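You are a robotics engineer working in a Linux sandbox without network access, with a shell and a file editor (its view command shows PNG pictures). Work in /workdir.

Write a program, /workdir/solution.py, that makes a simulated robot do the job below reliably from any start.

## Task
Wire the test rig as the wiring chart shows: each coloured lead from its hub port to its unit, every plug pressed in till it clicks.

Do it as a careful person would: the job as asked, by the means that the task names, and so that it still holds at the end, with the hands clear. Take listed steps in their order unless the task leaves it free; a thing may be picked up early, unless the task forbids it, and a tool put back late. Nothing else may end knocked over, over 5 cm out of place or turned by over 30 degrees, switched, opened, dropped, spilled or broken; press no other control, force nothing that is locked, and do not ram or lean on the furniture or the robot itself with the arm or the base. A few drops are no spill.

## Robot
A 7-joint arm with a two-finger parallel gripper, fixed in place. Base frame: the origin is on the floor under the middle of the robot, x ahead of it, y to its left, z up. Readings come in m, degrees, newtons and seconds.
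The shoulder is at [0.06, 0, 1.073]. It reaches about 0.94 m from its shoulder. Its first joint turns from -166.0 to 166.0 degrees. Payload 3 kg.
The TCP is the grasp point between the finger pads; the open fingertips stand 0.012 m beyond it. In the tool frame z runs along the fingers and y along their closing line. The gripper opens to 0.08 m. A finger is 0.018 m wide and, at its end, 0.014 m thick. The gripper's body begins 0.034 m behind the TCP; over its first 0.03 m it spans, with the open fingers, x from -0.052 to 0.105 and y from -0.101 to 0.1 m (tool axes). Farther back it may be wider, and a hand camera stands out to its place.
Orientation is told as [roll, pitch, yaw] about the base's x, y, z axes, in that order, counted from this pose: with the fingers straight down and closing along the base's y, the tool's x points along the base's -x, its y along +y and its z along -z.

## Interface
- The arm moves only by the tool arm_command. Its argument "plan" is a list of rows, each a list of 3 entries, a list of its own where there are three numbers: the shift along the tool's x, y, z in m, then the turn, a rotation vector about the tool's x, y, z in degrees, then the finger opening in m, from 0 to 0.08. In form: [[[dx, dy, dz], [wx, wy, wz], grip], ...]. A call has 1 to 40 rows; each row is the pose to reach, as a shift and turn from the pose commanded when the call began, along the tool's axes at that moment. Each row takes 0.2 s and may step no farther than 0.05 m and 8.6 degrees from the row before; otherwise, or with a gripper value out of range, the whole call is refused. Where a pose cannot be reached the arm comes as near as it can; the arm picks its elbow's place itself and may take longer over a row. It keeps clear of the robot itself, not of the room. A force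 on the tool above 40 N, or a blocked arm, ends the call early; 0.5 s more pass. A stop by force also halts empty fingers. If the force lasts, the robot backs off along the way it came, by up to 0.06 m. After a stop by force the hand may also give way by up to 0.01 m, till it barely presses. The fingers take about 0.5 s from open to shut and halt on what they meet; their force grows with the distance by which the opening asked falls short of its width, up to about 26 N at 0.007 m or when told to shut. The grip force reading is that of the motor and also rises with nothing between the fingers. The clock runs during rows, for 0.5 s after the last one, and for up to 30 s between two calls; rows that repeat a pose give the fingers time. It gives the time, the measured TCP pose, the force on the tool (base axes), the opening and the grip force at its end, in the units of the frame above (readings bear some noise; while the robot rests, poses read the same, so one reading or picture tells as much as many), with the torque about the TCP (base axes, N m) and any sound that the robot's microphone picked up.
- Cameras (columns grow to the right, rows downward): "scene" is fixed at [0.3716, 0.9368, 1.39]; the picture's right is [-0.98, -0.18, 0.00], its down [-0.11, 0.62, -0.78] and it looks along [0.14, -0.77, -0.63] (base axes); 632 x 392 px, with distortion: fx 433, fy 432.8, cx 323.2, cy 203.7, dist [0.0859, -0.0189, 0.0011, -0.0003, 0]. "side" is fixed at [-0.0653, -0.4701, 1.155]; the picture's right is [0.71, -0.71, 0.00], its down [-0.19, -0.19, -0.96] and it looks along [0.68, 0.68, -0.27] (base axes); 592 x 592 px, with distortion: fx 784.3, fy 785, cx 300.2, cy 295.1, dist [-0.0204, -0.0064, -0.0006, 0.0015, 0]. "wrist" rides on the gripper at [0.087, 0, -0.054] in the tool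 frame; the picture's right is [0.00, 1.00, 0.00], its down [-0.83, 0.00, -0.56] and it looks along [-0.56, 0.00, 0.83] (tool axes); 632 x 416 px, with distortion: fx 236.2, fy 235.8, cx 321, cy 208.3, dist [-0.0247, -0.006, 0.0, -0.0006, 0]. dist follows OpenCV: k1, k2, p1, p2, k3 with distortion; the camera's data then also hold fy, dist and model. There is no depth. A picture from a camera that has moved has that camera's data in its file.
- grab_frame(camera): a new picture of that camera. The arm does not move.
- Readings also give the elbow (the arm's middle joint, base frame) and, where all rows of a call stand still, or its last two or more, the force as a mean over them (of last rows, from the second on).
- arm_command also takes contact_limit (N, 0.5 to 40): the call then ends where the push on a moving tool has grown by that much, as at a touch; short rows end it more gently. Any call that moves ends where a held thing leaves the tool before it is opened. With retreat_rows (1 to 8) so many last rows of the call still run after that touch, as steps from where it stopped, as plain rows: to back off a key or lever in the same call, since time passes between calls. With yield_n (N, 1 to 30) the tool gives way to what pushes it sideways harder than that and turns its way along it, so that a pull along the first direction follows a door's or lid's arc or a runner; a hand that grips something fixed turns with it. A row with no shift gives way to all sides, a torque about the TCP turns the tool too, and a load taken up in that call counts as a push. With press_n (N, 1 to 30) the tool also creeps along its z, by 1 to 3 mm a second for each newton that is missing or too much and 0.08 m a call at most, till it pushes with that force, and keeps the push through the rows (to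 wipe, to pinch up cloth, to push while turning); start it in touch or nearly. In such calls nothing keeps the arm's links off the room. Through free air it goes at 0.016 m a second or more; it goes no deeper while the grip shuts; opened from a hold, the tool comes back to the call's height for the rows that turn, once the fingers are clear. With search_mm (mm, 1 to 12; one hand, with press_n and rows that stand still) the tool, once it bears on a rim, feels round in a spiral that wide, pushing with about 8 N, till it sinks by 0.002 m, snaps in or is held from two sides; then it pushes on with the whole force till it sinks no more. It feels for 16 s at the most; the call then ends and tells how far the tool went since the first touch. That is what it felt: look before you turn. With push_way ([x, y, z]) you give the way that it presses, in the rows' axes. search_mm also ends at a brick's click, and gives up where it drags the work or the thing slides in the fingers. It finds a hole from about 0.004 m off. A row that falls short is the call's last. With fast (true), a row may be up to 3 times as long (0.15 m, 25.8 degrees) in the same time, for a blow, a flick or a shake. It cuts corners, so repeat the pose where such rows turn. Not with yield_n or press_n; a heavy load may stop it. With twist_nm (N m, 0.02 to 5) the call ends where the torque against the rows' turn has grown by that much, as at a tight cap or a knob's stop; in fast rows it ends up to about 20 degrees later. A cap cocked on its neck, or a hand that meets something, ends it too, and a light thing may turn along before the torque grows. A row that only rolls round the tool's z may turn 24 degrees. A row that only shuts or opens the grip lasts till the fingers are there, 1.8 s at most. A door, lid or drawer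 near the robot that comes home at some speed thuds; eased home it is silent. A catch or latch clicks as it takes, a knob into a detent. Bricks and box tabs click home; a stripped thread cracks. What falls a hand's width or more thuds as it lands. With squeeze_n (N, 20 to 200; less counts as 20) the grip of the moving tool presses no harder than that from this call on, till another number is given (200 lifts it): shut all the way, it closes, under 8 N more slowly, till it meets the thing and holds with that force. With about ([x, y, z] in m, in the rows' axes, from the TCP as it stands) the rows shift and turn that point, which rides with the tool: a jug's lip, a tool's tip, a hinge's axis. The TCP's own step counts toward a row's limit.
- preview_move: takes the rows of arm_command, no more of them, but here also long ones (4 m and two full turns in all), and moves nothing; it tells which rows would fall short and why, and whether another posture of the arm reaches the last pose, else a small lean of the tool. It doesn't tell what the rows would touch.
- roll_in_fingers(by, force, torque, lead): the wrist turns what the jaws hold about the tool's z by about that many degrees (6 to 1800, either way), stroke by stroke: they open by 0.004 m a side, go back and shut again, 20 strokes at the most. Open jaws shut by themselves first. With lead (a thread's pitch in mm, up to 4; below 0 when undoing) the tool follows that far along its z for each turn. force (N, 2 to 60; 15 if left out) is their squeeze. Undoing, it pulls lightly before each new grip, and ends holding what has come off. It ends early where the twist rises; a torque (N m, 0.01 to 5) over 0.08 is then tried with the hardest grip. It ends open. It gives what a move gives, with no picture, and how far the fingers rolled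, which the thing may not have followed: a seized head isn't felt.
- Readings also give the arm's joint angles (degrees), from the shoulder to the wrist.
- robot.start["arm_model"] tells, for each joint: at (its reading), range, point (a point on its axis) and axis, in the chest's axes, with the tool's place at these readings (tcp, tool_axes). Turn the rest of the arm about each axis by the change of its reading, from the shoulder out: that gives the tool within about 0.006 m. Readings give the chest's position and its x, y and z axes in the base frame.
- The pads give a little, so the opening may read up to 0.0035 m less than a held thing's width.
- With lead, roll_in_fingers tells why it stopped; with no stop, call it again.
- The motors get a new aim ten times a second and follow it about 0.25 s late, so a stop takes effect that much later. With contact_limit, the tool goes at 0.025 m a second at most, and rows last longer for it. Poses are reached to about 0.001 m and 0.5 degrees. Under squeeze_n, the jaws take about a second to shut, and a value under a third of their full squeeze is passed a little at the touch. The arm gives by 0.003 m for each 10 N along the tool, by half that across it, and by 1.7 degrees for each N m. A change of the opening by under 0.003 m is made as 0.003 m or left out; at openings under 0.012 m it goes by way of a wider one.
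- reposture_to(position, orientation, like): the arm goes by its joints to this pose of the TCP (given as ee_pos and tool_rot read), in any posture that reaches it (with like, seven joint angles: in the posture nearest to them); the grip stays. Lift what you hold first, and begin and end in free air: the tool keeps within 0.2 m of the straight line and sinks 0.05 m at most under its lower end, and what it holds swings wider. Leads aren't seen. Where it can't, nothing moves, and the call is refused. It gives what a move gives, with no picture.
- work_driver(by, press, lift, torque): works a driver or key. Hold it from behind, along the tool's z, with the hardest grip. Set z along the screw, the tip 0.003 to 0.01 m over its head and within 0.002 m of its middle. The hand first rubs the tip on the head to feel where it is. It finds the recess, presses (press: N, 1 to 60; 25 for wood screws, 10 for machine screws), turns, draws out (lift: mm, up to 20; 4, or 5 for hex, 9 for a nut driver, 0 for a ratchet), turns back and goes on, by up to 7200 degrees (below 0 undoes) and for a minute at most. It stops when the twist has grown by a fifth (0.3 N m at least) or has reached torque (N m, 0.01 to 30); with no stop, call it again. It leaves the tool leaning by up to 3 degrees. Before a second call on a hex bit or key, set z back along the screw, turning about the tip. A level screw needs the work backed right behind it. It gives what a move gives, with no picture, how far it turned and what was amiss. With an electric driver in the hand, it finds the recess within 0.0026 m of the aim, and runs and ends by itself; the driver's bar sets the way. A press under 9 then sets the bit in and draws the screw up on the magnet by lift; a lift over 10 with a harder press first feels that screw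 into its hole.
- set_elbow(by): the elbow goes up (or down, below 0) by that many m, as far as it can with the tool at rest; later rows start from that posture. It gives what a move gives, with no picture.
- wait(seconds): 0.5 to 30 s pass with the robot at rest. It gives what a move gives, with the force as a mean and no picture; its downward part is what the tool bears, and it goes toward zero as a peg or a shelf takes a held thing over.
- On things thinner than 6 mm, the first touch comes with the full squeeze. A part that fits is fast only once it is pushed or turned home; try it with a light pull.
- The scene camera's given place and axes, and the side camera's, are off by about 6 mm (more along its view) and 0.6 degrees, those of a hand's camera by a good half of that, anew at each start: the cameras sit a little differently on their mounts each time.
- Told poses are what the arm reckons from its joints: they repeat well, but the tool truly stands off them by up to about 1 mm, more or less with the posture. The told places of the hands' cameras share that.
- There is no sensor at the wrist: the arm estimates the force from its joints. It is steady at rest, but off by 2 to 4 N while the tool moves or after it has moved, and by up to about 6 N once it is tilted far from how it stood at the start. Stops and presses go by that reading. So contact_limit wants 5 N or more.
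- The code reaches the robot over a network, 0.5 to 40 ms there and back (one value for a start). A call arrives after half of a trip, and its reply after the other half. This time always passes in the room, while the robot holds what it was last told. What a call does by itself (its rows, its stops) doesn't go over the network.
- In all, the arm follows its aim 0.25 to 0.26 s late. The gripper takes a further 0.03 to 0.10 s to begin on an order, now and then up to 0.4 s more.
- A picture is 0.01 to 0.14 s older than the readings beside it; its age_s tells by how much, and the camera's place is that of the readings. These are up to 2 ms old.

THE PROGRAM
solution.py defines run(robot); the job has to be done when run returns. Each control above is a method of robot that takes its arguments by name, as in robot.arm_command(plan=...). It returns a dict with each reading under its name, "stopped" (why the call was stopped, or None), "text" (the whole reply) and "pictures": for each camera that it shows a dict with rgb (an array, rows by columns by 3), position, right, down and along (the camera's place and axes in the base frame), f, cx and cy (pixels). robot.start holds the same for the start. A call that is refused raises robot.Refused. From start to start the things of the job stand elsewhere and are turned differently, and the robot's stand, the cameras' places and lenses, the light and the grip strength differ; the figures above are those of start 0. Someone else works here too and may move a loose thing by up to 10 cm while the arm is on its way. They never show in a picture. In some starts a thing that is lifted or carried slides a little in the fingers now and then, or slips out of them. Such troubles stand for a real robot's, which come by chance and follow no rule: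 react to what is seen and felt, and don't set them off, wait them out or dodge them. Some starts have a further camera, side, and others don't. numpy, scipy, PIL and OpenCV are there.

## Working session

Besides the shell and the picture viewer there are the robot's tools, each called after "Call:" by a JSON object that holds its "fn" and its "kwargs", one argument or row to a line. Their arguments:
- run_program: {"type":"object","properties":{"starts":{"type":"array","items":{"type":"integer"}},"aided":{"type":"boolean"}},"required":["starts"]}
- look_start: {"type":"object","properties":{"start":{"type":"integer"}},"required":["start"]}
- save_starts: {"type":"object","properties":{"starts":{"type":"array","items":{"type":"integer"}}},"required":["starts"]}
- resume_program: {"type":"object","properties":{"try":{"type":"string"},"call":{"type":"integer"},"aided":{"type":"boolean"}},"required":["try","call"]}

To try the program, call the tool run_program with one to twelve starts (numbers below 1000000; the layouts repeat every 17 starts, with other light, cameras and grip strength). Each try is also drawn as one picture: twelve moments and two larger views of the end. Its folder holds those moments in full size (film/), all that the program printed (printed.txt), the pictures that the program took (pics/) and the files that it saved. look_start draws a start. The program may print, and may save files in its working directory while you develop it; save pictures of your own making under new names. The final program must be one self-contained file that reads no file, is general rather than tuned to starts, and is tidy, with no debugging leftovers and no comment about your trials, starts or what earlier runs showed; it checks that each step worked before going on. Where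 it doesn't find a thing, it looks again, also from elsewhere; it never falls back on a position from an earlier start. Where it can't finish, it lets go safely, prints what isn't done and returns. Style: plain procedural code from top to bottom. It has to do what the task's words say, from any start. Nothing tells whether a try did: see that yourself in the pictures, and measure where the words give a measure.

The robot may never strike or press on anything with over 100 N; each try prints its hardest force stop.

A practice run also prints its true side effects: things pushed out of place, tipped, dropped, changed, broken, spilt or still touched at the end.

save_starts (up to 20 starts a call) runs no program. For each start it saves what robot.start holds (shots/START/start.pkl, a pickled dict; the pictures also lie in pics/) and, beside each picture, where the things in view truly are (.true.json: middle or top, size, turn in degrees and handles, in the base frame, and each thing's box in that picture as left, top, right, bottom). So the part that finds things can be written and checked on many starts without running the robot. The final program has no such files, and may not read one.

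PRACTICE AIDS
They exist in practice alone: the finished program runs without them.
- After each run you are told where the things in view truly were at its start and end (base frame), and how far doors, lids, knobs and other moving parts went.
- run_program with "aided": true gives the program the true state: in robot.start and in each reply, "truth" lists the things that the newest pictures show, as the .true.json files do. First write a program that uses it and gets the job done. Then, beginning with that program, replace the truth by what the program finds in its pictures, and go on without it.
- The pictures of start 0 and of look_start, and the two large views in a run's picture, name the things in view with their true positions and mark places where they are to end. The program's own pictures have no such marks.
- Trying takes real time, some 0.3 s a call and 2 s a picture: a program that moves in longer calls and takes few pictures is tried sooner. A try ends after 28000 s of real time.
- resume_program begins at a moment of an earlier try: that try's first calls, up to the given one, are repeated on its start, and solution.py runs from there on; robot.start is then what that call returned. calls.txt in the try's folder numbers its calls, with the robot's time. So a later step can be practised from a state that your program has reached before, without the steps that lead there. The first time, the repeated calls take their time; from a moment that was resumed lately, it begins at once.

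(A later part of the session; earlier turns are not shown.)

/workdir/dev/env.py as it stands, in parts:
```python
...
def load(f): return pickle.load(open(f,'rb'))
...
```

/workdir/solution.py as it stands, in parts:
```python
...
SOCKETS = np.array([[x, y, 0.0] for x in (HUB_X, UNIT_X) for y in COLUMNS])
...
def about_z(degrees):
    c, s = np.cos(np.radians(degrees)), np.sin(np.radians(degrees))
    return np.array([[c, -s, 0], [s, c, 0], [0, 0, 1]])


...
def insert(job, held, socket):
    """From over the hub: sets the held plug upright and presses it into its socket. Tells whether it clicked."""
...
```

Call:
{"fn": "run_program", "kwargs": {
  "starts": [400,401,402,403,404,405,406,407,408,409,410,411]
}}

```text
start 400: the program ran to its end; ended at 610 s after 431 calls; force stops 0; side effects: none; picture: runs/040_start400/film.png
truly, at the start (base frame, m): red lead middle [0.769, 0.047, 0.757]; red plug middle [0.797, 0.146, 0.76], turned 176.0 degrees; red plug middle [0.753, 0.148, 0.76], turned 177.0 degrees; yellow lead middle [0.524, 0.063, 0.757]; yellow plug middle [0.552, 0.163, 0.76], turned 177.0 degrees; yellow plug middle [0.508, 0.165, 0.76], turned 176.0 degrees; green lead middle [0.851, 0.042, 0.757]; green plug middle [0.879, 0.143, 0.76], turned 177.0 degrees; green plug middle [0.835, 0.145, 0.76], turned 176.0 degrees; white lead middle [0.605, 0.057, 0.757]; white plug middle [0.634, 0.158, 0.76], turned 176.0 degrees; white plug middle [0.59, 0.161, 0.76], turned 177.0 degrees; blue lead middle [0.687, 0.052, 0.757]; blue plug middle [0.715, 0.151, 0.759], turned 177.0 degrees; blue plug middle [0.671, 0.153, 0.759], turned 176.0 degrees
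truly, at the end (base frame, m): red lead middle [0.655, 0.469, 0.833]; red plug middle [0.572, 0.471, 0.807], turned -126.0 degrees; red plug middle [0.686, 0.44, 0.806], turned -78.0 degrees; yellow lead middle [0.676, 0.38, 0.83]; yellow plug middle [0.706, 0.338, 0.805], turned -79.0 degrees; yellow plug middle [0.583, 0.42, 0.805], turned 101.0 degrees; green lead middle [0.671, 0.44, 0.827]; green plug middle [0.592, 0.368, 0.805], turned 101.0 degrees; green plug middle [0.677, 0.492, 0.805], turned -79.0 degrees; white lead middle [0.691, 0.334, 0.832]; white plug middle [0.716, 0.287, 0.804], turned -49.0 degrees; white plug middle [0.602, 0.318, 0.804], turned 56.0 degrees; blue lead middle [0.692, 0.337, 0.828]; blue plug middle [0.611, 0.267, 0.807], turned 101.0 degrees; blue plug middle [0.696, 0.389, 0.807], turned -79.0 degrees; test rig middle [0.669, 0.384, 0.785], turned -79.0 degrees

start 401: the program ran to its end; ended at 659 s after 473 calls; force stops 0; side effects: none; picture: runs/040_start401/film.png
truly, at the start (base frame, m): red lead middle [0.753, 0.127, 0.757]; red plug middle [0.773, 0.228, 0.76], turned -179.0 degrees; red plug middle [0.729, 0.227, 0.76], turned -179.0 degrees; yellow lead middle [0.507, 0.123, 0.757]; yellow plug middle [0.527, 0.225, 0.76], turned -179.0 degrees; yellow plug middle [0.483, 0.224, 0.76], turned -179.0 degrees; green lead middle [0.835, 0.129, 0.757]; green plug middle [0.855, 0.231, 0.76], turned -179.0 degrees; green plug middle [0.811, 0.231, 0.76], turned -179.0 degrees; white lead middle [0.589, 0.124, 0.757]; white plug middle [0.609, 0.227, 0.76], turned -179.0 degrees; white plug middle [0.565, 0.226, 0.76], turned -179.0 degrees; blue lead middle [0.671, 0.126, 0.757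]; blue plug middle [0.691, 0.226, 0.759], turned -179.0 degrees; blue plug middle [0.647, 0.225, 0.759], turned -179.0 degrees; leads tray middle [0.671, 0.149, 0.77], turned -179.0 degrees
truly, at the end (base frame, m): red lead middle [0.658, 0.518, 0.824]; red plug middle [0.6, 0.546, 0.807], turned 173.0 degrees; red plug middle [0.703, 0.486, 0.807], turned -93.0 degrees; yellow lead middle [0.678, 0.433, 0.833]; yellow plug middle [0.696, 0.383, 0.805], turned -94.0 degrees; yellow plug middle [0.598, 0.493, 0.805], turned 86.0 degrees; green lead middle [0.647, 0.535, 0.823]; green plug middle [0.594, 0.441, 0.805], turned -94.0 degrees; green plug middle [0.707, 0.539, 0.805], turned -93.0 degrees; white lead middle [0.689, 0.389, 0.842]; white plug middle [0.693, 0.331, 0.804], turned -63.0 degrees; white plug middle [0.591, 0.39, 0.804], turned 87.0 degrees; blue lead middle [0.685, 0.384, 0.827]; blue plug middle [0.586, 0.338, 0.807], turned 86.0 degrees; blue plug middle [0.7, 0.434, 0.806], turned -93.0 degrees; test rig middle [0.672, 0.436, 0.785], turned -94.0 degrees

start 402: the program ran to its end; ended at 580 s after 407 calls; force stops 0; side effects: none; picture: runs/040_start402/film.png
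truly, at the start (base frame, m): red lead middle [0.76, 0.093, 0.757]; red plug middle [0.782, 0.193, 0.76], turned 180.0 degrees; red plug middle [0.738, 0.193, 0.76], turned 180.0 degrees; yellow lead middle [0.514, 0.095, 0.757]; yellow plug middle [0.536, 0.196, 0.76], turned 180.0 degrees; yellow plug middle [0.492, 0.196, 0.76], turned 180.0 degrees; green lead middle [0.842, 0.093, 0.757]; green plug middle [0.864, 0.194, 0.76], turned 180.0 degrees; green plug middle [0.82, 0.195, 0.76], turned 180.0 degrees; white lead middle [0.596, 0.094, 0.757]; white plug middle [0.618, 0.196, 0.76], turned 180.0 degrees; white plug middle [0.574, 0.197, 0.76], turned 180.0 degrees; blue lead middle [0.678, 0.094, 0.757]; blue plug middle [0.7, 0.193, 0.759], turned 180.0 degrees; blue plug middle [0.656, 0.194, 0.759], turned 180.0 degrees; leads tray middle [0.678, 0.117, 0.77], turned 180.0 degrees
truly, at the end (base frame, m): red lead middle [0.665, 0.512, 0.843]; red plug middle [0.588, 0.527, 0.807], turned -176.0 degrees; red plug middle [0.699, 0.484, 0.806], turned -85.0 degrees; yellow lead middle [0.683, 0.428, 0.831]; yellow plug middle [0.708, 0.381, 0.804], turned -85.0 degrees; yellow plug middle [0.594, 0.475, 0.805], turned 95.0 degrees; green lead middle [0.636, 0.522, 0.821]; green plug middle [0.597, 0.423, 0.805], turned -85.0 degrees; green plug middle [0.695, 0.537, 0.805], turned -85.0 degrees; white lead middle [0.695, 0.384, 0.834]; white plug middle [0.712, 0.329, 0.804], turned -54.0 degrees; white plug middle [0.603, 0.372, 0.804], turned 95.0 degrees; blue lead middle [0.691, 0.379, 0.822]; blue plug middle [0.605, 0.32, 0.808], turned 95.0 degrees; blue plug middle [0.703, 0.433, 0.807], turned -85.0 degrees; test rig middle [0.676, 0.43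, 0.785], turned -85.0 degrees

start 403: the program ran to its end; ended at 576 s after 393 calls; force stops 0; side effects: none; picture: runs/040_start403/film.png
truly, at the start (base frame, m): red lead middle [0.709, 0.041, 0.757]; red plug middle [0.729, 0.142, 0.76], turned -179.0 degrees; red plug middle [0.685, 0.141, 0.76], turned -179.0 degrees; yellow lead middle [0.463, 0.037, 0.757]; yellow plug middle [0.483, 0.139, 0.76], turned -179.0 degrees; yellow plug middle [0.439, 0.138, 0.76], turned -179.0 degrees; green lead middle [0.791, 0.042, 0.757]; green plug middle [0.811, 0.145, 0.76], turned -179.0 degrees; green plug middle [0.767, 0.144, 0.76], turned -179.0 degrees; white lead middle [0.545, 0.038, 0.757]; white plug middle [0.565, 0.141, 0.76], turned -179.0 degrees; white plug middle [0.521, 0.14, 0.76], turned -179.0 degrees; blue lead middle [0.626, 0.04, 0.757]; blue plug middle [0.647, 0.14, 0.759], turned -179.0 degrees; blue plug middle [0.603, 0.139, 0.759], turned -179.0 degrees; leads tray middle [0.626, 0.063, 0.77], turned -179.0 degrees
truly, at the end (base frame, m): red lead middle [0.643, 0.439, 0.844]; red plug middle [0.571, 0.477, 0.807], turned 169.0 degrees; red plug middle [0.668, 0.407, 0.807], turned -99.0 degrees; yellow lead middle [0.637, 0.355, 0.83]; yellow plug middle [0.65, 0.305, 0.805], turned -100.0 degrees; yellow plug middle [0.563, 0.425, 0.805], turned 80.0 degrees; green lead middle [0.614, 0.461, 0.819]; green plug middle [0.554, 0.374, 0.805], turned -99.0 degrees; green plug middle [0.676, 0.459, 0.805], turned -99.0 degrees; white lead middle [0.638, 0.31, 0.832]; white plug middle [0.642, 0.253, 0.804], turned -69.0 degrees; white plug middle [0.546, 0.322, 0.804], turned 58.0 degrees; blue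 lead middle [0.636, 0.307, 0.827]; blue plug middle [0.536, 0.271, 0.807], turned 80.0 degrees; blue plug middle [0.659, 0.356, 0.807], turned -99.0 degrees; test rig middle [0.631, 0.361, 0.785], turned -100.0 degrees

start 404: the program ran to its end; ended at 608 s after 402 calls; force stops 0; side effects: none; picture: runs/040_start404/film.png
truly, at the start (base frame, m): red lead middle [0.621, 0.134, 0.757]; red plug middle [0.646, 0.233, 0.76], turned 178.0 degrees; red plug middle [0.602, 0.235, 0.76], turned 178.0 degrees; yellow lead middle [0.375, 0.142, 0.757]; yellow plug middle [0.401, 0.243, 0.76], turned 178.0 degrees; yellow plug middle [0.357, 0.244, 0.76], turned 178.0 degrees; green lead middle [0.703, 0.131, 0.757]; green plug middle [0.728, 0.232, 0.76], turned 178.0 degrees; green plug middle [0.684, 0.234, 0.76], turned 178.0 degrees; white lead middle [0.457, 0.139, 0.757]; white plug middle [0.482, 0.241, 0.76], turned 178.0 degrees; white plug middle [0.439, 0.242, 0.76], turned 178.0 degrees; blue lead middle [0.539, 0.137, 0.757]; blue plug middle [0.564, 0.236, 0.759], turned 178.0 degrees; blue plug middle [0.52, 0.237, 0.759], turned 178.0 degrees; leads tray middle [0.54, 0.16, 0.77], turned 178.0 degrees
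truly, at the end (base frame, m): red lead middle [0.507, 0.558, 0.83]; red plug middle [0.536, 0.549, 0.806], turned -61.0 degrees; red plug middle [0.418, 0.543, 0.807], turned 89.0 degrees; yellow lead middle [0.526, 0.49, 0.83]; yellow plug middle [0.586, 0.458, 0.805], turned -61.0 degrees; yellow plug middle [0.443, 0.498, 0.805], turned 119.0 degrees; green lead middle [0.525, 0.531, 0.826]; green plug middle [0.468, 0.453, 0.805], turned 119.0 degrees; green plug middle [0.511, 0.595, 0.805], turned -61.0 degrees; white lead middle [0.591, 0.432, 0.834]; white plug middle [0.612, 0.412, 0.804], turned -31.0 degrees; white plug middle [0.494, 0.407, 0.804], turned 74.0 degrees; blue lead middle [0.565, 0.45, 0.824]; blue plug middle [0.518, 0.361, 0.807], turned 119.0 degrees; blue plug middle [0.561, 0.504, 0.807], turned -60.0 degrees; test rig middle [0.537, 0.49, 0.785], turned -61.0 degrees

start 405: the program ran to its end; ended at 641 s after 459 calls; force stops 0; side effects: none; picture: runs/040_start405/film.png
truly, at the start (base frame, m): red lead middle [0.761, 0.103, 0.757]; red plug middle [0.775, 0.205, 0.76], turned -175.0 degrees; red plug middle [0.731, 0.201, 0.76], turned -175.0 degrees; yellow lead middle [0.516, 0.082, 0.757]; yellow plug middle [0.529, 0.185, 0.76], turned -175.0 degrees; yellow plug middle [0.485, 0.181, 0.76], turned -175.0 degrees; green lead middle [0.843, 0.11, 0.757]; green plug middle [0.856, 0.214, 0.76], turned -175.0 degrees; green plug middle [0.812, 0.21, 0.76], turned -175.0 degrees; white lead middle [0.598, 0.089, 0.757]; white plug middle [0.611, 0.193, 0.76], turned -175.0 degrees; white plug middle [0.567, 0.189, 0.76], turned -175.0 degrees; blue lead middle [0.679, 0.096, 0.757]; blue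 plug middle [0.693, 0.197, 0.759], turned -175.0 degrees; blue plug middle [0.649, 0.194, 0.759], turned -175.0 degrees
truly, at the end (base frame, m): red lead middle [0.693, 0.514, 0.831]; red plug middle [0.605, 0.528, 0.807], turned 122.0 degrees; red plug middle [0.717, 0.488, 0.806], turned -83.0 degrees; yellow lead middle [0.702, 0.428, 0.829]; yellow plug middle [0.728, 0.385, 0.805], turned -84.0 degrees; yellow plug middle [0.612, 0.476, 0.805], turned 96.0 degrees; green lead middle [0.702, 0.489, 0.826]; green plug middle [0.617, 0.424, 0.805], turned 96.0 degrees; green plug middle [0.711, 0.54, 0.805], turned -83.0 degrees; white lead middle [0.714, 0.388, 0.834]; white plug middle [0.734, 0.333, 0.804], turned -53.0 degrees; white plug middle [0.624, 0.373, 0.804], turned 76.0 degrees; blue lead middle [0.712, 0.38, 0.823]; blue plug middle [0.628, 0.321, 0.808], turned 96.0 degrees; blue plug middle [0.723, 0.436, 0.807], turned -83.0 degrees; test rig middle [0.695, 0.433, 0.785], turned -84.0 degrees

start 406: the program ran to its end; ended at 578 s after 396 calls; force stops 0; side effects: none; picture: runs/040_start406/film.png
truly, at the start (base frame, m): red lead middle [0.708, 0.067, 0.757]; red plug middle [0.732, 0.167, 0.76], turned 179.0 degrees; red plug middle [0.688, 0.167, 0.76], turned 179.0 degrees; yellow lead middle [0.462, 0.071, 0.757]; yellow plug middle [0.486, 0.172, 0.76], turned 179.0 degrees; yellow plug middle [0.442, 0.173, 0.76], turned 179.0 degrees; green lead middle [0.79, 0.066, 0.757]; green plug middle [0.814, 0.167, 0.76], turned 179.0 degrees; green plug middle [0.77, 0.168, 0.76], turned 179.0 degrees; white lead middle [0.544, 0.069, 0.757]; white plug middle [0.568, 0.172, 0.76], turned 179.0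 degrees; white plug middle [0.524, 0.172, 0.76], turned 179.0 degrees; blue lead middle [0.626, 0.068, 0.757]; blue plug middle [0.65, 0.168, 0.759], turned 179.0 degrees; blue plug middle [0.606, 0.168, 0.759], turned 179.0 degrees; test rig middle [0.647, 0.413, 0.785], turned -114.0 degrees
truly, at the end (base frame, m): red lead middle [0.685, 0.497, 0.831]; red plug middle [0.619, 0.54, 0.807], turned -160.0 degrees; red plug middle [0.694, 0.449, 0.807], turned -114.0 degrees; yellow lead middle [0.649, 0.404, 0.832]; yellow plug middle [0.651, 0.354, 0.805], turned -115.0 degrees; yellow plug middle [0.598, 0.492, 0.805], turned 65.0 degrees; green lead middle [0.658, 0.447, 0.859]; green plug middle [0.575, 0.445, 0.805], turned -114.0 degrees; green plug middle [0.715, 0.496, 0.805], turned -115.0 degrees; white lead middle [0.642, 0.359, 0.836]; white plug middle [0.629, 0.307, 0.804], turned -84.0 degrees; white plug middle [0.555, 0.398, 0.804], turned 25.0 degrees; blue lead middle [0.626, 0.368, 0.819]; blue plug middle [0.532, 0.35, 0.807], turned -113.0 degrees; blue plug middle [0.672, 0.401, 0.807], turned -114.0 degrees; test rig middle [0.647, 0.413, 0.785], turned -114.0 degrees

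start 407: the program ran to its end; ended at 599 s after 415 calls; force stops 0; side effects: none; picture: runs/040_start407/film.png
truly, at the start (base frame, m): red lead middle [0.764, 0.015, 0.757]; red plug middle [0.785, 0.116, 0.76], turned -179.0 degrees; red plug middle [0.741, 0.115, 0.76], turned -179.0 degrees; yellow lead middle [0.519, 0.012, 0.757]; yellow plug middle [0.539, 0.114, 0.76], turned -179.0 degrees; yellow plug middle [0.495, 0.114, 0.76], turned -179.0 degrees; green lead middle [0.847, 0.017, 0.757]; green plug middle [0.867, 0.119, 0.76], turned -179.0 degrees; green plug middle [0.823, 0.118, 0.76], turned -179.0 degrees; white lead middle [0.601, 0.013, 0.757]; white plug middle [0.621, 0.116, 0.76], turned -179.0 degrees; white plug middle [0.577, 0.115, 0.76], turned -179.0 degrees; blue lead middle [0.682, 0.015, 0.757]; blue plug middle [0.703, 0.115, 0.759], turned -179.0 degrees; blue plug middle [0.659, 0.114, 0.759], turned -179.0 degrees; leads tray middle [0.682, 0.038, 0.77], turned -179.0 degrees
truly, at the end (base frame, m): red lead middle [0.678, 0.429, 0.831]; red plug middle [0.6, 0.439, 0.807], turned 165.0 degrees; red plug middle [0.713, 0.405, 0.806], turned -80.0 degrees; yellow lead middle [0.701, 0.348, 0.832]; yellow plug middle [0.73, 0.303, 0.805], turned -81.0 degrees; yellow plug middle [0.609, 0.388, 0.805], turned 99.0 degrees; green lead middle [0.661, 0.421, 0.813]; green plug middle [0.617, 0.337, 0.805], turned 99.0 degrees; green plug middle [0.705, 0.457, 0.805], turned -80.0 degrees; white lead middle [0.717, 0.304, 0.834]; white plug middle [0.739, 0.251, 0.804], turned -49.0 degrees; white plug middle [0.626, 0.285, 0.804], turned 99.0 degrees; blue lead middle [0.712, 0.3, 0.821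]; blue plug middle [0.633, 0.234, 0.808], turned 100.0 degrees; blue plug middle [0.722, 0.354, 0.807], turned -80.0 degrees; test rig middle [0.694, 0.349, 0.785], turned -80.0 degrees

start 408: the program ran to its end; ended at 522 s after 372 calls; force stops 0; side effects: none; picture: runs/040_start408/film.png
truly, at the start (base frame, m): red lead middle [0.624, 0.113, 0.757]; red plug middle [0.638, 0.215, 0.76], turned -176.0 degrees; red plug middle [0.595, 0.212, 0.76], turned -176.0 degrees; yellow lead middle [0.378, 0.096, 0.757]; yellow plug middle [0.393, 0.199, 0.76], turned -176.0 degrees; yellow plug middle [0.349, 0.196, 0.76], turned -176.0 degrees; green lead middle [0.706, 0.119, 0.757]; green plug middle [0.72, 0.223, 0.76], turned -176.0 degrees; green plug middle [0.676, 0.22, 0.76], turned -176.0 degrees; white lead middle [0.46, 0.101, 0.757]; white plug middle [0.475, 0.205, 0.76], turned -176.0 degrees; white plug middle [0.431, 0.202, 0.76], turned -176.0 degrees; blue lead middle [0.542, 0.108, 0.757]; blue plug middle [0.557, 0.209, 0.759], turned -176.0 degrees; blue plug middle [0.513, 0.206, 0.759], turned -176.0 degrees; leads tray middle [0.54, 0.131, 0.77], turned -176.0 degrees
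truly, at the end (base frame, m): red lead middle [0.557, 0.543, 0.825]; red plug middle [0.502, 0.579, 0.807], turned 159.0 degrees; red plug middle [0.583, 0.493, 0.806], turned -110.0 degrees; yellow lead middle [0.543, 0.451, 0.83]; yellow plug middle [0.547, 0.396, 0.805], turned -111.0 degrees; yellow plug middle [0.485, 0.531, 0.805], turned 69.0 degrees; green lead middle [0.552, 0.544, 0.81]; green plug middle [0.466, 0.483, 0.805], turned -110.0 degrees; green plug middle [0.602, 0.542, 0.805], turned -110.0 degrees; white lead middle [0.541, 0.406, 0.847]; white plug middle [0.528, 0.347, 0.804], turned -81.0 degrees; white plug middle [0.448, 0.433, 0.804], turned 69.0 degrees; blue lead middle [0.529, 0.402, 0.822]; blue plug middle [0.428, 0.385, 0.808], turned 69.0 degrees; blue plug middle [0.565, 0.445, 0.807], turned -110.0 degrees; test rig middle [0.539, 0.454, 0.785], turned -111.0 degrees

start 409: the program ran to its end; ended at 576 s after 402 calls; force stops 0; side effects: none; picture: runs/040_start409/film.png
truly, at the start (base frame, m): red lead middle [0.758, -0.008, 0.757]; red plug middle [0.781, 0.092, 0.76], turned 179.0 degrees; red plug middle [0.737, 0.093, 0.76], turned 179.0 degrees; yellow lead middle [0.512, -0.004, 0.757]; yellow plug middle [0.536, 0.097, 0.76], turned 179.0 degrees; yellow plug middle [0.491, 0.097, 0.76], turned 179.0 degrees; green lead middle [0.84, -0.009, 0.757]; green plug middle [0.863, 0.093, 0.76], turned 179.0 degrees; green plug middle [0.819, 0.093, 0.76], turned 179.0 degrees; white lead middle [0.594, -0.006, 0.757]; white plug middle [0.617, 0.096, 0.76], turned 179.0 degrees; white plug middle [0.573, 0.097, 0.76], turned 179.0 degrees; blue lead middle [0.676, -0.006, 0.757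]; blue plug middle [0.699, 0.093, 0.759], turned 179.0 degrees; blue plug middle [0.655, 0.093, 0.759], turned 179.0 degrees; test rig middle [0.664, 0.323, 0.785], turned -85.0 degrees
truly, at the end (base frame, m): red lead middle [0.664, 0.405, 0.832]; red plug middle [0.577, 0.42, 0.807], turned -177.0 degrees; red plug middle [0.688, 0.377, 0.806], turned -85.0 degrees; yellow lead middle [0.671, 0.321, 0.832]; yellow plug middle [0.696, 0.274, 0.805], turned -85.0 degrees; yellow plug middle [0.583, 0.368, 0.805], turned 95.0 degrees; green lead middle [0.65, 0.397, 0.821]; green plug middle [0.586, 0.317, 0.805], turned 95.0 degrees; green plug middle [0.684, 0.429, 0.805], turned -85.0 degrees; white lead middle [0.687, 0.278, 0.842]; white plug middle [0.701, 0.221, 0.804], turned -55.0 degrees; white plug middle [0.591, 0.265, 0.804], turned 94.0 degrees; blue lead middle [0.678, 0.273, 0.823]; blue plug middle [0.594, 0.212, 0.807], turned 95.0 degrees; blue plug middle [0.692, 0.325, 0.807], turned -85.0 degrees; test rig middle [0.664, 0.323, 0.785], turned -85.0 degrees

start 410: the program ran to its end; ended at 530 s after 374 calls; force stops 0; side effects: none; picture: runs/040_start410/film.png
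truly, at the start (base frame, m): red lead middle [0.772, 0.024, 0.757]; red plug middle [0.791, 0.125, 0.76], turned -179.0 degrees; red plug middle [0.747, 0.124, 0.76], turned -179.0 degrees; yellow lead middle [0.526, 0.019, 0.757]; yellow plug middle [0.545, 0.121, 0.76], turned -179.0 degrees; yellow plug middle [0.501, 0.12, 0.76], turned -179.0 degrees; green lead middle [0.854, 0.026, 0.757]; green plug middle [0.873, 0.128, 0.76], turned -179.0 degrees; green plug middle [0.829, 0.127, 0.76], turned -179.0 degrees; white lead middle [0.608, 0.02, 0.757]; white plug middle [0.627, 0.123, 0.76], turned -179.0 degrees; white plug middle [0.583, 0.122, 0.76], turned -179.0 degrees; blue lead middle [0.69, 0.022, 0.757]; blue plug middle [0.709, 0.123, 0.759], turned -179.0 degrees; blue plug middle [0.665, 0.122, 0.759], turned -179.0 degrees; leads tray middle [0.689, 0.046, 0.77], turned -179.0 degrees
truly, at the end (base frame, m): red lead middle [0.659, 0.42, 0.832]; red plug middle [0.568, 0.422, 0.807], turned 147.0 degrees; red plug middle [0.684, 0.396, 0.806], turned -76.0 degrees; yellow lead middle [0.672, 0.349, 0.845]; yellow plug middle [0.709, 0.295, 0.805], turned -77.0 degrees; yellow plug middle [0.581, 0.371, 0.805], turned 104.0 degrees; green lead middle [0.673, 0.398, 0.827]; green plug middle [0.593, 0.32, 0.805], turned 104.0 degrees; green plug middle [0.672, 0.447, 0.805], turned -76.0 degrees; white lead middle [0.698, 0.298, 0.852]; white plug middle [0.721, 0.244, 0.804], turned -46.0 degrees; white plug middle [0.606, 0.27, 0.804], turned 149.0 degrees; blue lead middle [0.652, 0.315, 0.822]; blue plug middle [0.617, 0.219, 0.807], turned -76.0 degrees; blue plug middle [0.697, 0.345, 0.807], turned -75.0 degrees; test rig middle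 [0.669, 0.339, 0.785], turned -76.0 degrees

start 411: the program ran to its end; ended at 560 s after 394 calls; force stops 0; side effects: none; picture: runs/040_start411/film.png
truly, at the start (base frame, m): red lead middle [0.658, 0.078, 0.757]; red plug middle [0.679, 0.178, 0.76], turned -180.0 degrees; red plug middle [0.635, 0.178, 0.76], turned -180.0 degrees; yellow lead middle [0.412, 0.077, 0.757]; yellow plug middle [0.433, 0.178, 0.76], turned -180.0 degrees; yellow plug middle [0.389, 0.178, 0.76], turned -180.0 degrees; green lead middle [0.74, 0.078, 0.757]; green plug middle [0.761, 0.18, 0.76], turned -180.0 degrees; green plug middle [0.717, 0.18, 0.76], turned -180.0 degrees; white lead middle [0.494, 0.077, 0.757]; white plug middle [0.515, 0.179, 0.76], turned -180.0 degrees; white plug middle [0.471, 0.179, 0.76], turned -180.0 degrees; blue lead middle [0.575, 0.078, 0.757]; blue plug middle [0.597, 0.177, 0.759], turned -180.0 degrees; blue plug middle [0.553, 0.177, 0.759], turned -180.0 degrees; leads tray middle [0.576, 0.101, 0.77], turned -180.0 degrees
truly, at the end (base frame, m): red lead middle [0.568, 0.472, 0.838]; red plug middle [0.5, 0.505, 0.807], turned 168.0 degrees; red plug middle [0.595, 0.435, 0.806], turned -99.0 degrees; yellow lead middle [0.565, 0.384, 0.832]; yellow plug middle [0.577, 0.333, 0.804], turned -100.0 degrees; yellow plug middle [0.492, 0.454, 0.805], turned 80.0 degrees; green lead middle [0.556, 0.478, 0.81]; green plug middle [0.481, 0.404, 0.805], turned -100.0 degrees; green plug middle [0.605, 0.486, 0.805], turned -100.0 degrees; white lead middle [0.569, 0.339, 0.841]; white plug middle [0.568, 0.281, 0.804], turned -70.0 degrees; white plug middle [0.473, 0.352, 0.804], turned 79.0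 degrees; blue lead middle [0.56, 0.334, 0.823]; blue plug middle [0.462, 0.301, 0.807], turned 80.0 degrees; blue plug middle [0.586, 0.384, 0.807], turned -100.0 degrees; test rig middle [0.559, 0.389, 0.785], turned -100.0 degrees
```

```bash
cd /workdir; ls runs/040_start400; ls runs/040_start400/film | head -20; head -c 1500 runs/040_start400/calls.txt; echo; for r in runs/040_*; do echo $r printed=$(wc -c < $r/printed.txt) snap=$(grep -c snap $r/calls.txt) pop=$(grep -c pop $r/calls.txt) thud=$(grep -c thud $r/calls.txt); done
```

```text
calls.txt
film
film.png
pics
printed.txt
solution.py
00_0s.png
01_20s.png
02_60s.png
03_81s.png
04_104s.png
05_148s.png
06_188s.png
07_260s.png
08_329s.png
09_412s.png
10_572s.png
11_610s.png
1 0.0 s grab_frame
2 4.1 s arm_command
3 4.1 s grab_frame
4 5.9 s arm_command
5 5.9 s grab_frame
6 8.3 s arm_command
7 8.3 s grab_frame
8 11.4 s arm_command
9 11.4 s grab_frame
10 13.7 s arm_command
11 13.7 s grab_frame
12 15.5 s arm_command
13 15.5 s grab_frame
14 20.1 s arm_command
15 20.1 s grab_frame
16 21.6 s arm_command
17 21.6 s grab_frame
18 27.7 s arm_command
19 29.2 s arm_command
20 29.2 s grab_frame
21 31.4 s arm_command
22 32.5 s arm_command
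23 33.4 s arm_command
24 37.7 s arm_command
25 41.8 s arm_command
26 44.4 s arm_command
27 46.7 s arm_command
28 46.7 s grab_frame
29 48.6 s arm_command
30 48.6 s grab_frame
31 50.4 s arm_command
32 51.6 s arm_command
33 54.0 s arm_command
34 54.7 s arm_command
35 56.0 s arm_command
36 57.9 s arm_command
37 58.8 s arm_command
38 59.7 s arm_command
39 60.5 s arm_command
40 61.5 s arm_command
41 62.4 s arm_command
42 63.3 s arm_command
43 64.2 s arm_command
44 65.0 s arm_command
45 66.0 s arm_command
46 66.8 s arm_command
47 67.8 s arm_command
48 68.7 s arm_command
49 69.4 s arm_command
50 70.3 s arm_command
51 71.2 s arm_command
52 72.1 s arm_command
53 73.0 s arm_command
54 73.9 s arm_command
55 74.8 s arm_command
56 75.7 s arm_command
57 76.6 s arm_command
58 77.5 s arm_command
59 79.3 s arm_command
60 81.2 s arm_command
61 81.2 s grab_frame
62 82.7 s arm_command
63 82.7 s grab_frame
64 86.2 s arm_command
65 87.7 s arm_command
66 87.7 s grab_frame
67 90.0 s arm_command
68 91.3 s arm_command
69 92.2 s arm_command
70 95.3 s arm
runs/040_start400 printed=0 snap=0 pop=0 thud=0
runs/040_start401 printed=0 snap=0 pop=0 thud=0
runs/040_start402 printed=0 snap=0 pop=0 thud=0
runs/040_start403 printed=0 snap=0 pop=0 thud=0
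runs/040_start404 printed=0 snap=0 pop=0 thud=0
runs/040_start405 printed=0 snap=0 pop=0 thud=0
runs/040_start406 printed=0 snap=0 pop=0 thud=0
runs/040_start407 printed=0 snap=0 pop=0 thud=0
runs/040_start408 printed=0 snap=0 pop=0 thud=0
runs/040_start409 printed=0 snap=0 pop=0 thud=0
runs/040_start410 printed=0 snap=0 pop=0 thud=0
runs/040_start411 printed=0 snap=0 pop=0 thud=0
```

View /workdir/runs/040_start401/film.png

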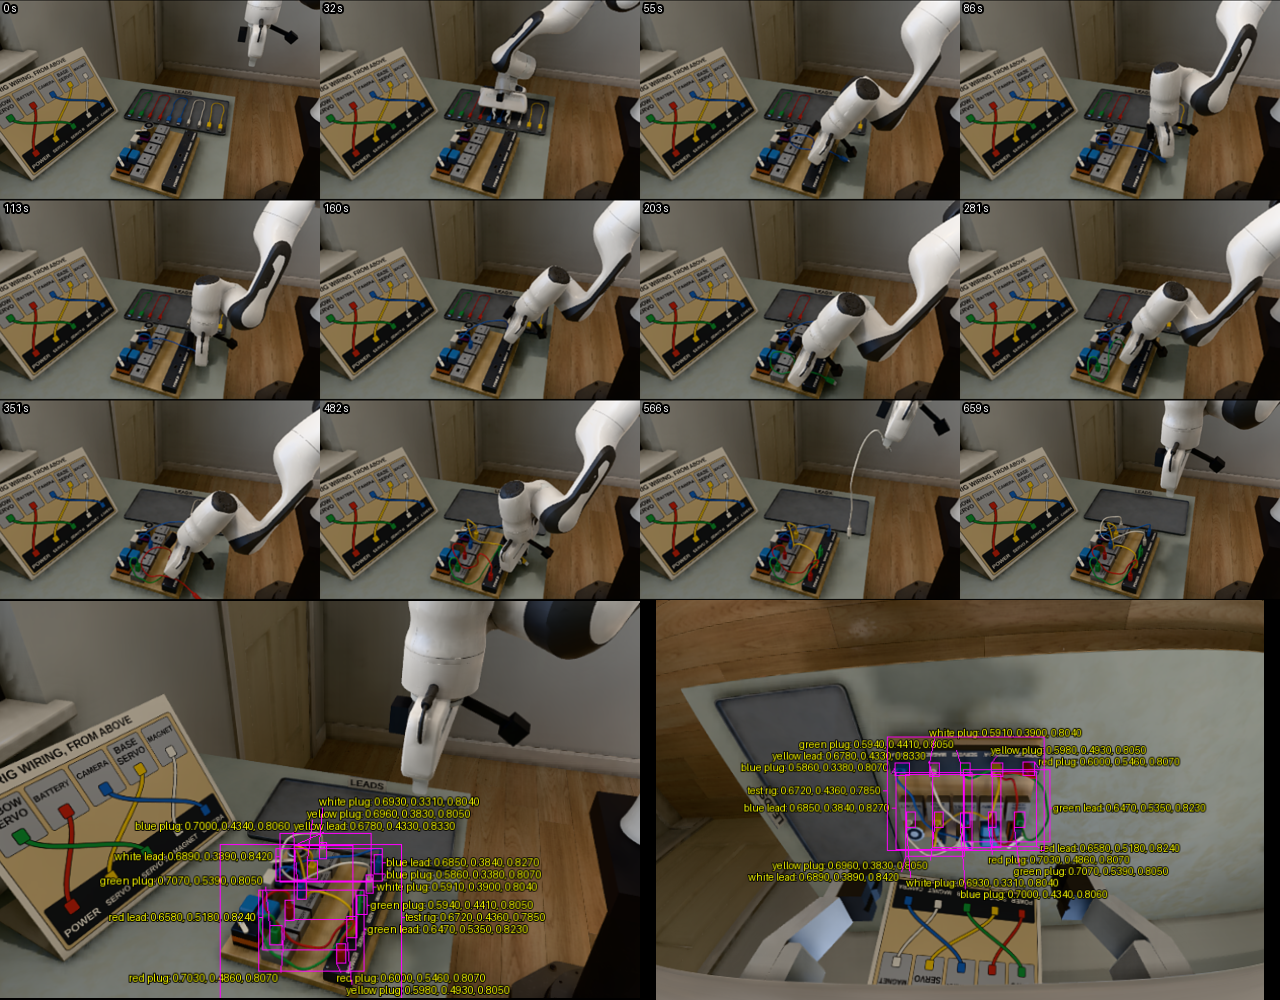

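```bash
cd /workdir && cat > dev/check.py <<'EOF'
import sys, numpy as np
sys.path.insert(0,'/workdir')
from solution import SOCKETS, about_z
want=dict(red={0,6},yellow={1,8},green={2,5},white={3,9},blue={4,7})
cols=[c for c in want for _ in (0,1)]
for line in sys.stdin:
    v=list(map(float,line.split()))
    if not v: continue
    P=np.array(v[1:21]).reshape(10,2)/1000; mid=np.array(v[21:23])/1000
    q=(P-mid)@about_z(v[23]+90)[:2,:2]
    d=np.linalg.norm(q[:,None]-SOCKETS[None,:,:2],axis=2)
    got={c:{int(d[i].argmin()) for i in range(10) if cols[i]==c} for c in want}
    print(int(v[0]),'right sockets' if got==want else got,'worst off mm',round(1000*d.min(1).max(),1))
EOF
python3 dev/check.py <<'EOF'
400 572 471 686 440 706 338 583 420 592 368 677 492 716 287 602 318 611 267 696 389 669 384 -79
401 600 546 703 486 696 383 598 493 594 441 707 539 693 331 591 390 586 338 700 434 672 436 -94
402 588 527 699 484 708 381 594 475 597 423 695 537 712 329 603 372 605 320 703 433 676 430 -85
403 571 477 668 407 650 305 563 425 554 374 676 459 642 253 546 322 536 271 659 356 631 361 -100
404 536 549 418 543 586 458 443 498 468 453 511 595 612 412 494 407 518 361 561 504 537 490 -61
405 605 528 717 488 728 385 612 476 617 424 711 540 734 333 624 373 628 321 723 436 695 433 -84
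406 619 540 694 449 651 354 598 492 575 445 715 496 629 307 555 398 532 350 672 401 647 413 -114
407 600 439 713 405 730 303 609 388 617 337 705 457 739 251 626 285 633 234 722 354 694 349 -80
408 502 579 583 493 547 396 485 531 466 483 602 542 528 347 448 433 428 385 565 445 539 454 -111
409 577 420 688 377 696 274 583 368 586 317 684 429 701 221 591 265 594 212 692 325 664 323 -85
410 568 422 684 396 709 295 581 371 593 320 672 447 721 244 606 270 617 219 697 345 669 339 -76
411 500 505 595 435 577 333 492 454 481 404 605 486 568 281 473 352 462 301 586 384 559 389 -100
EOF
rm -rf __pycache__; ls runs/040_start400/pics | head -8; ls runs/040_start400/pics | wc -l; cat $(ls runs/040_start400/pics/*.json | sed -n 10p)
```

```text
400 right sockets worst off mm 1.5
401 right sockets worst off mm 1.5
402 right sockets worst off mm 1.6
403 right sockets worst off mm 2.6
404 right sockets worst off mm 1.3
405 right sockets worst off mm 2.1
406 right sockets worst off mm 2.1
407 right sockets worst off mm 2.6
408 right sockets worst off mm 1.6
409 right sockets worst off mm 2.2
410 right sockets worst off mm 2.0
411 right sockets worst off mm 1.8
000_scene.json
000_scene.png
000_side.json
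000_side.png
000_wrist.json
000_wrist.png
001_scene.json
001_scene.png
150
{"position": [0.5923, 0.162, 1.1219], "right": [-0.0148, 0.9999, 0.0013], "down": [0.9595, 0.0139, 0.2814], "along": [0.2814, 0.0054, -0.9596], "f": 236.2, "cx": 321.0, "cy": 208.3, "fy": 235.8, "dist": [-0.0247, -0.006, 0.0, -0.0006, 0], "model": "radial", "age_s": 0.096}
```

```bash
cd /workdir && cat > dev/seq.py <<'EOF'
import glob, json, sys, os, numpy as np
for r in sorted(glob.glob(f'/workdir/runs/{sys.argv[1]}*')):
    fs=sorted(glob.glob(r+'/pics/*_wrist.json'))
    print(os.path.basename(r), ' '.join(f"{int(round(json.load(open(f))['position'][2]*100-79.4))}" for f in fs[6:]))
EOF
python3 dev/seq.py 040
```

```text
040_start400 33 19 19 11 18 6 19 19 8 19 19 8 19 6 33 19 19 11 18 6 19 19 8 19 19 9 19 6 33 19 19 11 19 6 19 19 7 19 6 33 19 19 11 18 6 19 19 7 19 19 8 19 6 33 19 19 11 18 6 19 19 8 19 6 22 22
040_start401 33 19 19 11 18 6 19 19 8 19 19 8 19 5 6 33 19 19 11 18 6 19 19 10 19 19 8 19 6 33 19 19 10 18 6 19 19 9 19 6 33 19 19 11 18 6 19 19 8 19 19 7 19 6 33 19 19 11 18 6 19 19 6 19 6 22 22
040_start402 33 19 19 10 18 6 19 19 8 19 19 8 19 6 33 19 19 10 18 6 19 19 7 19 6 33 19 19 10 18 6 19 19 8 19 6 33 19 19 11 18 6 19 19 9 19 19 8 19 6 33 19 19 11 18 6 19 19 6 18 6 22 22
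040_start403 33 19 19 11 18 6 19 19 8 19 19 8 19 6 33 19 19 11 19 6 19 19 8 19 6 33 19 19 11 18 6 19 19 9 19 6 33 19 19 11 18 6 19 19 9 19 19 7 19 6 33 19 19 11 18 6 19 19 8 19 6 22 22
040_start404 33 19 19 11 18 6 19 19 9 19 19 10 19 6 33 19 19 11 19 6 19 19 9 19 6 33 19 19 11 19 6 19 19 9 19 6 33 19 19 11 18 6 19 19 11 19 6 6 33 19 19 11 19 6 19 19 6 19 6 22 22
040_start405 33 19 19 10 18 6 19 19 8 19 19 8 19 6 33 19 19 10 18 6 19 19 9 19 6 33 19 19 10 18 6 19 19 9 19 6 33 19 19 11 18 6 19 19 6 19 6 6 33 19 19 11 18 6 19 19 5 19 6 22 22
040_start406 33 19 19 11 18 6 19 19 7 18 6 33 19 19 11 18 6 19 19 9 19 6 33 19 19 10 18 6 19 19 7 19 6 33 19 19 11 18 6 19 19 9 19 19 7 18 6 33 19 19 11 18 6 19 19 8 19 6 22 22
040_start407 33 19 19 10 18 6 19 19 9 19 19 7 19 6 33 19 19 11 18 6 19 19 8 19 6 33 19 19 11 19 6 19 19 8 19 6 33 19 19 11 18 6 19 19 9 19 19 7 19 6 33 19 19 11 18 6 19 19 5 19 6 22 22
040_start408 33 19 19 11 18 6 19 19 8 19 19 8 19 6 33 19 19 11 18 6 19 19 7 19 6 33 19 19 10 18 6 19 19 8 19 6 33 19 19 11 18 6 19 19 9 18 6 33 19 19 11 18 6 19 19 8 19 6 22 22
040_start409 33 19 19 11 18 6 19 19 9 19 19 8 19 6 33 19 19 11 18 6 19 19 9 19 6 33 19 19 11 18 6 19 19 8 19 6 33 19 19 11 18 6 19 19 9 19 19 7 19 6 33 19 19 11 18 6 19 19 6 19 6 22 22
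040_start410 33 19 19 10 18 6 19 19 9 19 6 33 19 19 11 18 6 19 19 8 19 6 33 19 19 10 18 6 19 19 9 19 6 33 19 19 11 18 6 19 19 9 19 6 33 19 19 11 18 6 19 19 7 19 6 22 22
040_start411 27 33 19 19 11 18 6 19 19 8 19 19 8 19 6 33 19 19 11 18 6 19 19 7 19 6 33 19 19 10 18 6 19 19 8 19 6 33 19 19 11 18 6 19 19 7 19 19 7 19 6 33 19 19 11 18 6 19 19 8 19 6 22 22
```

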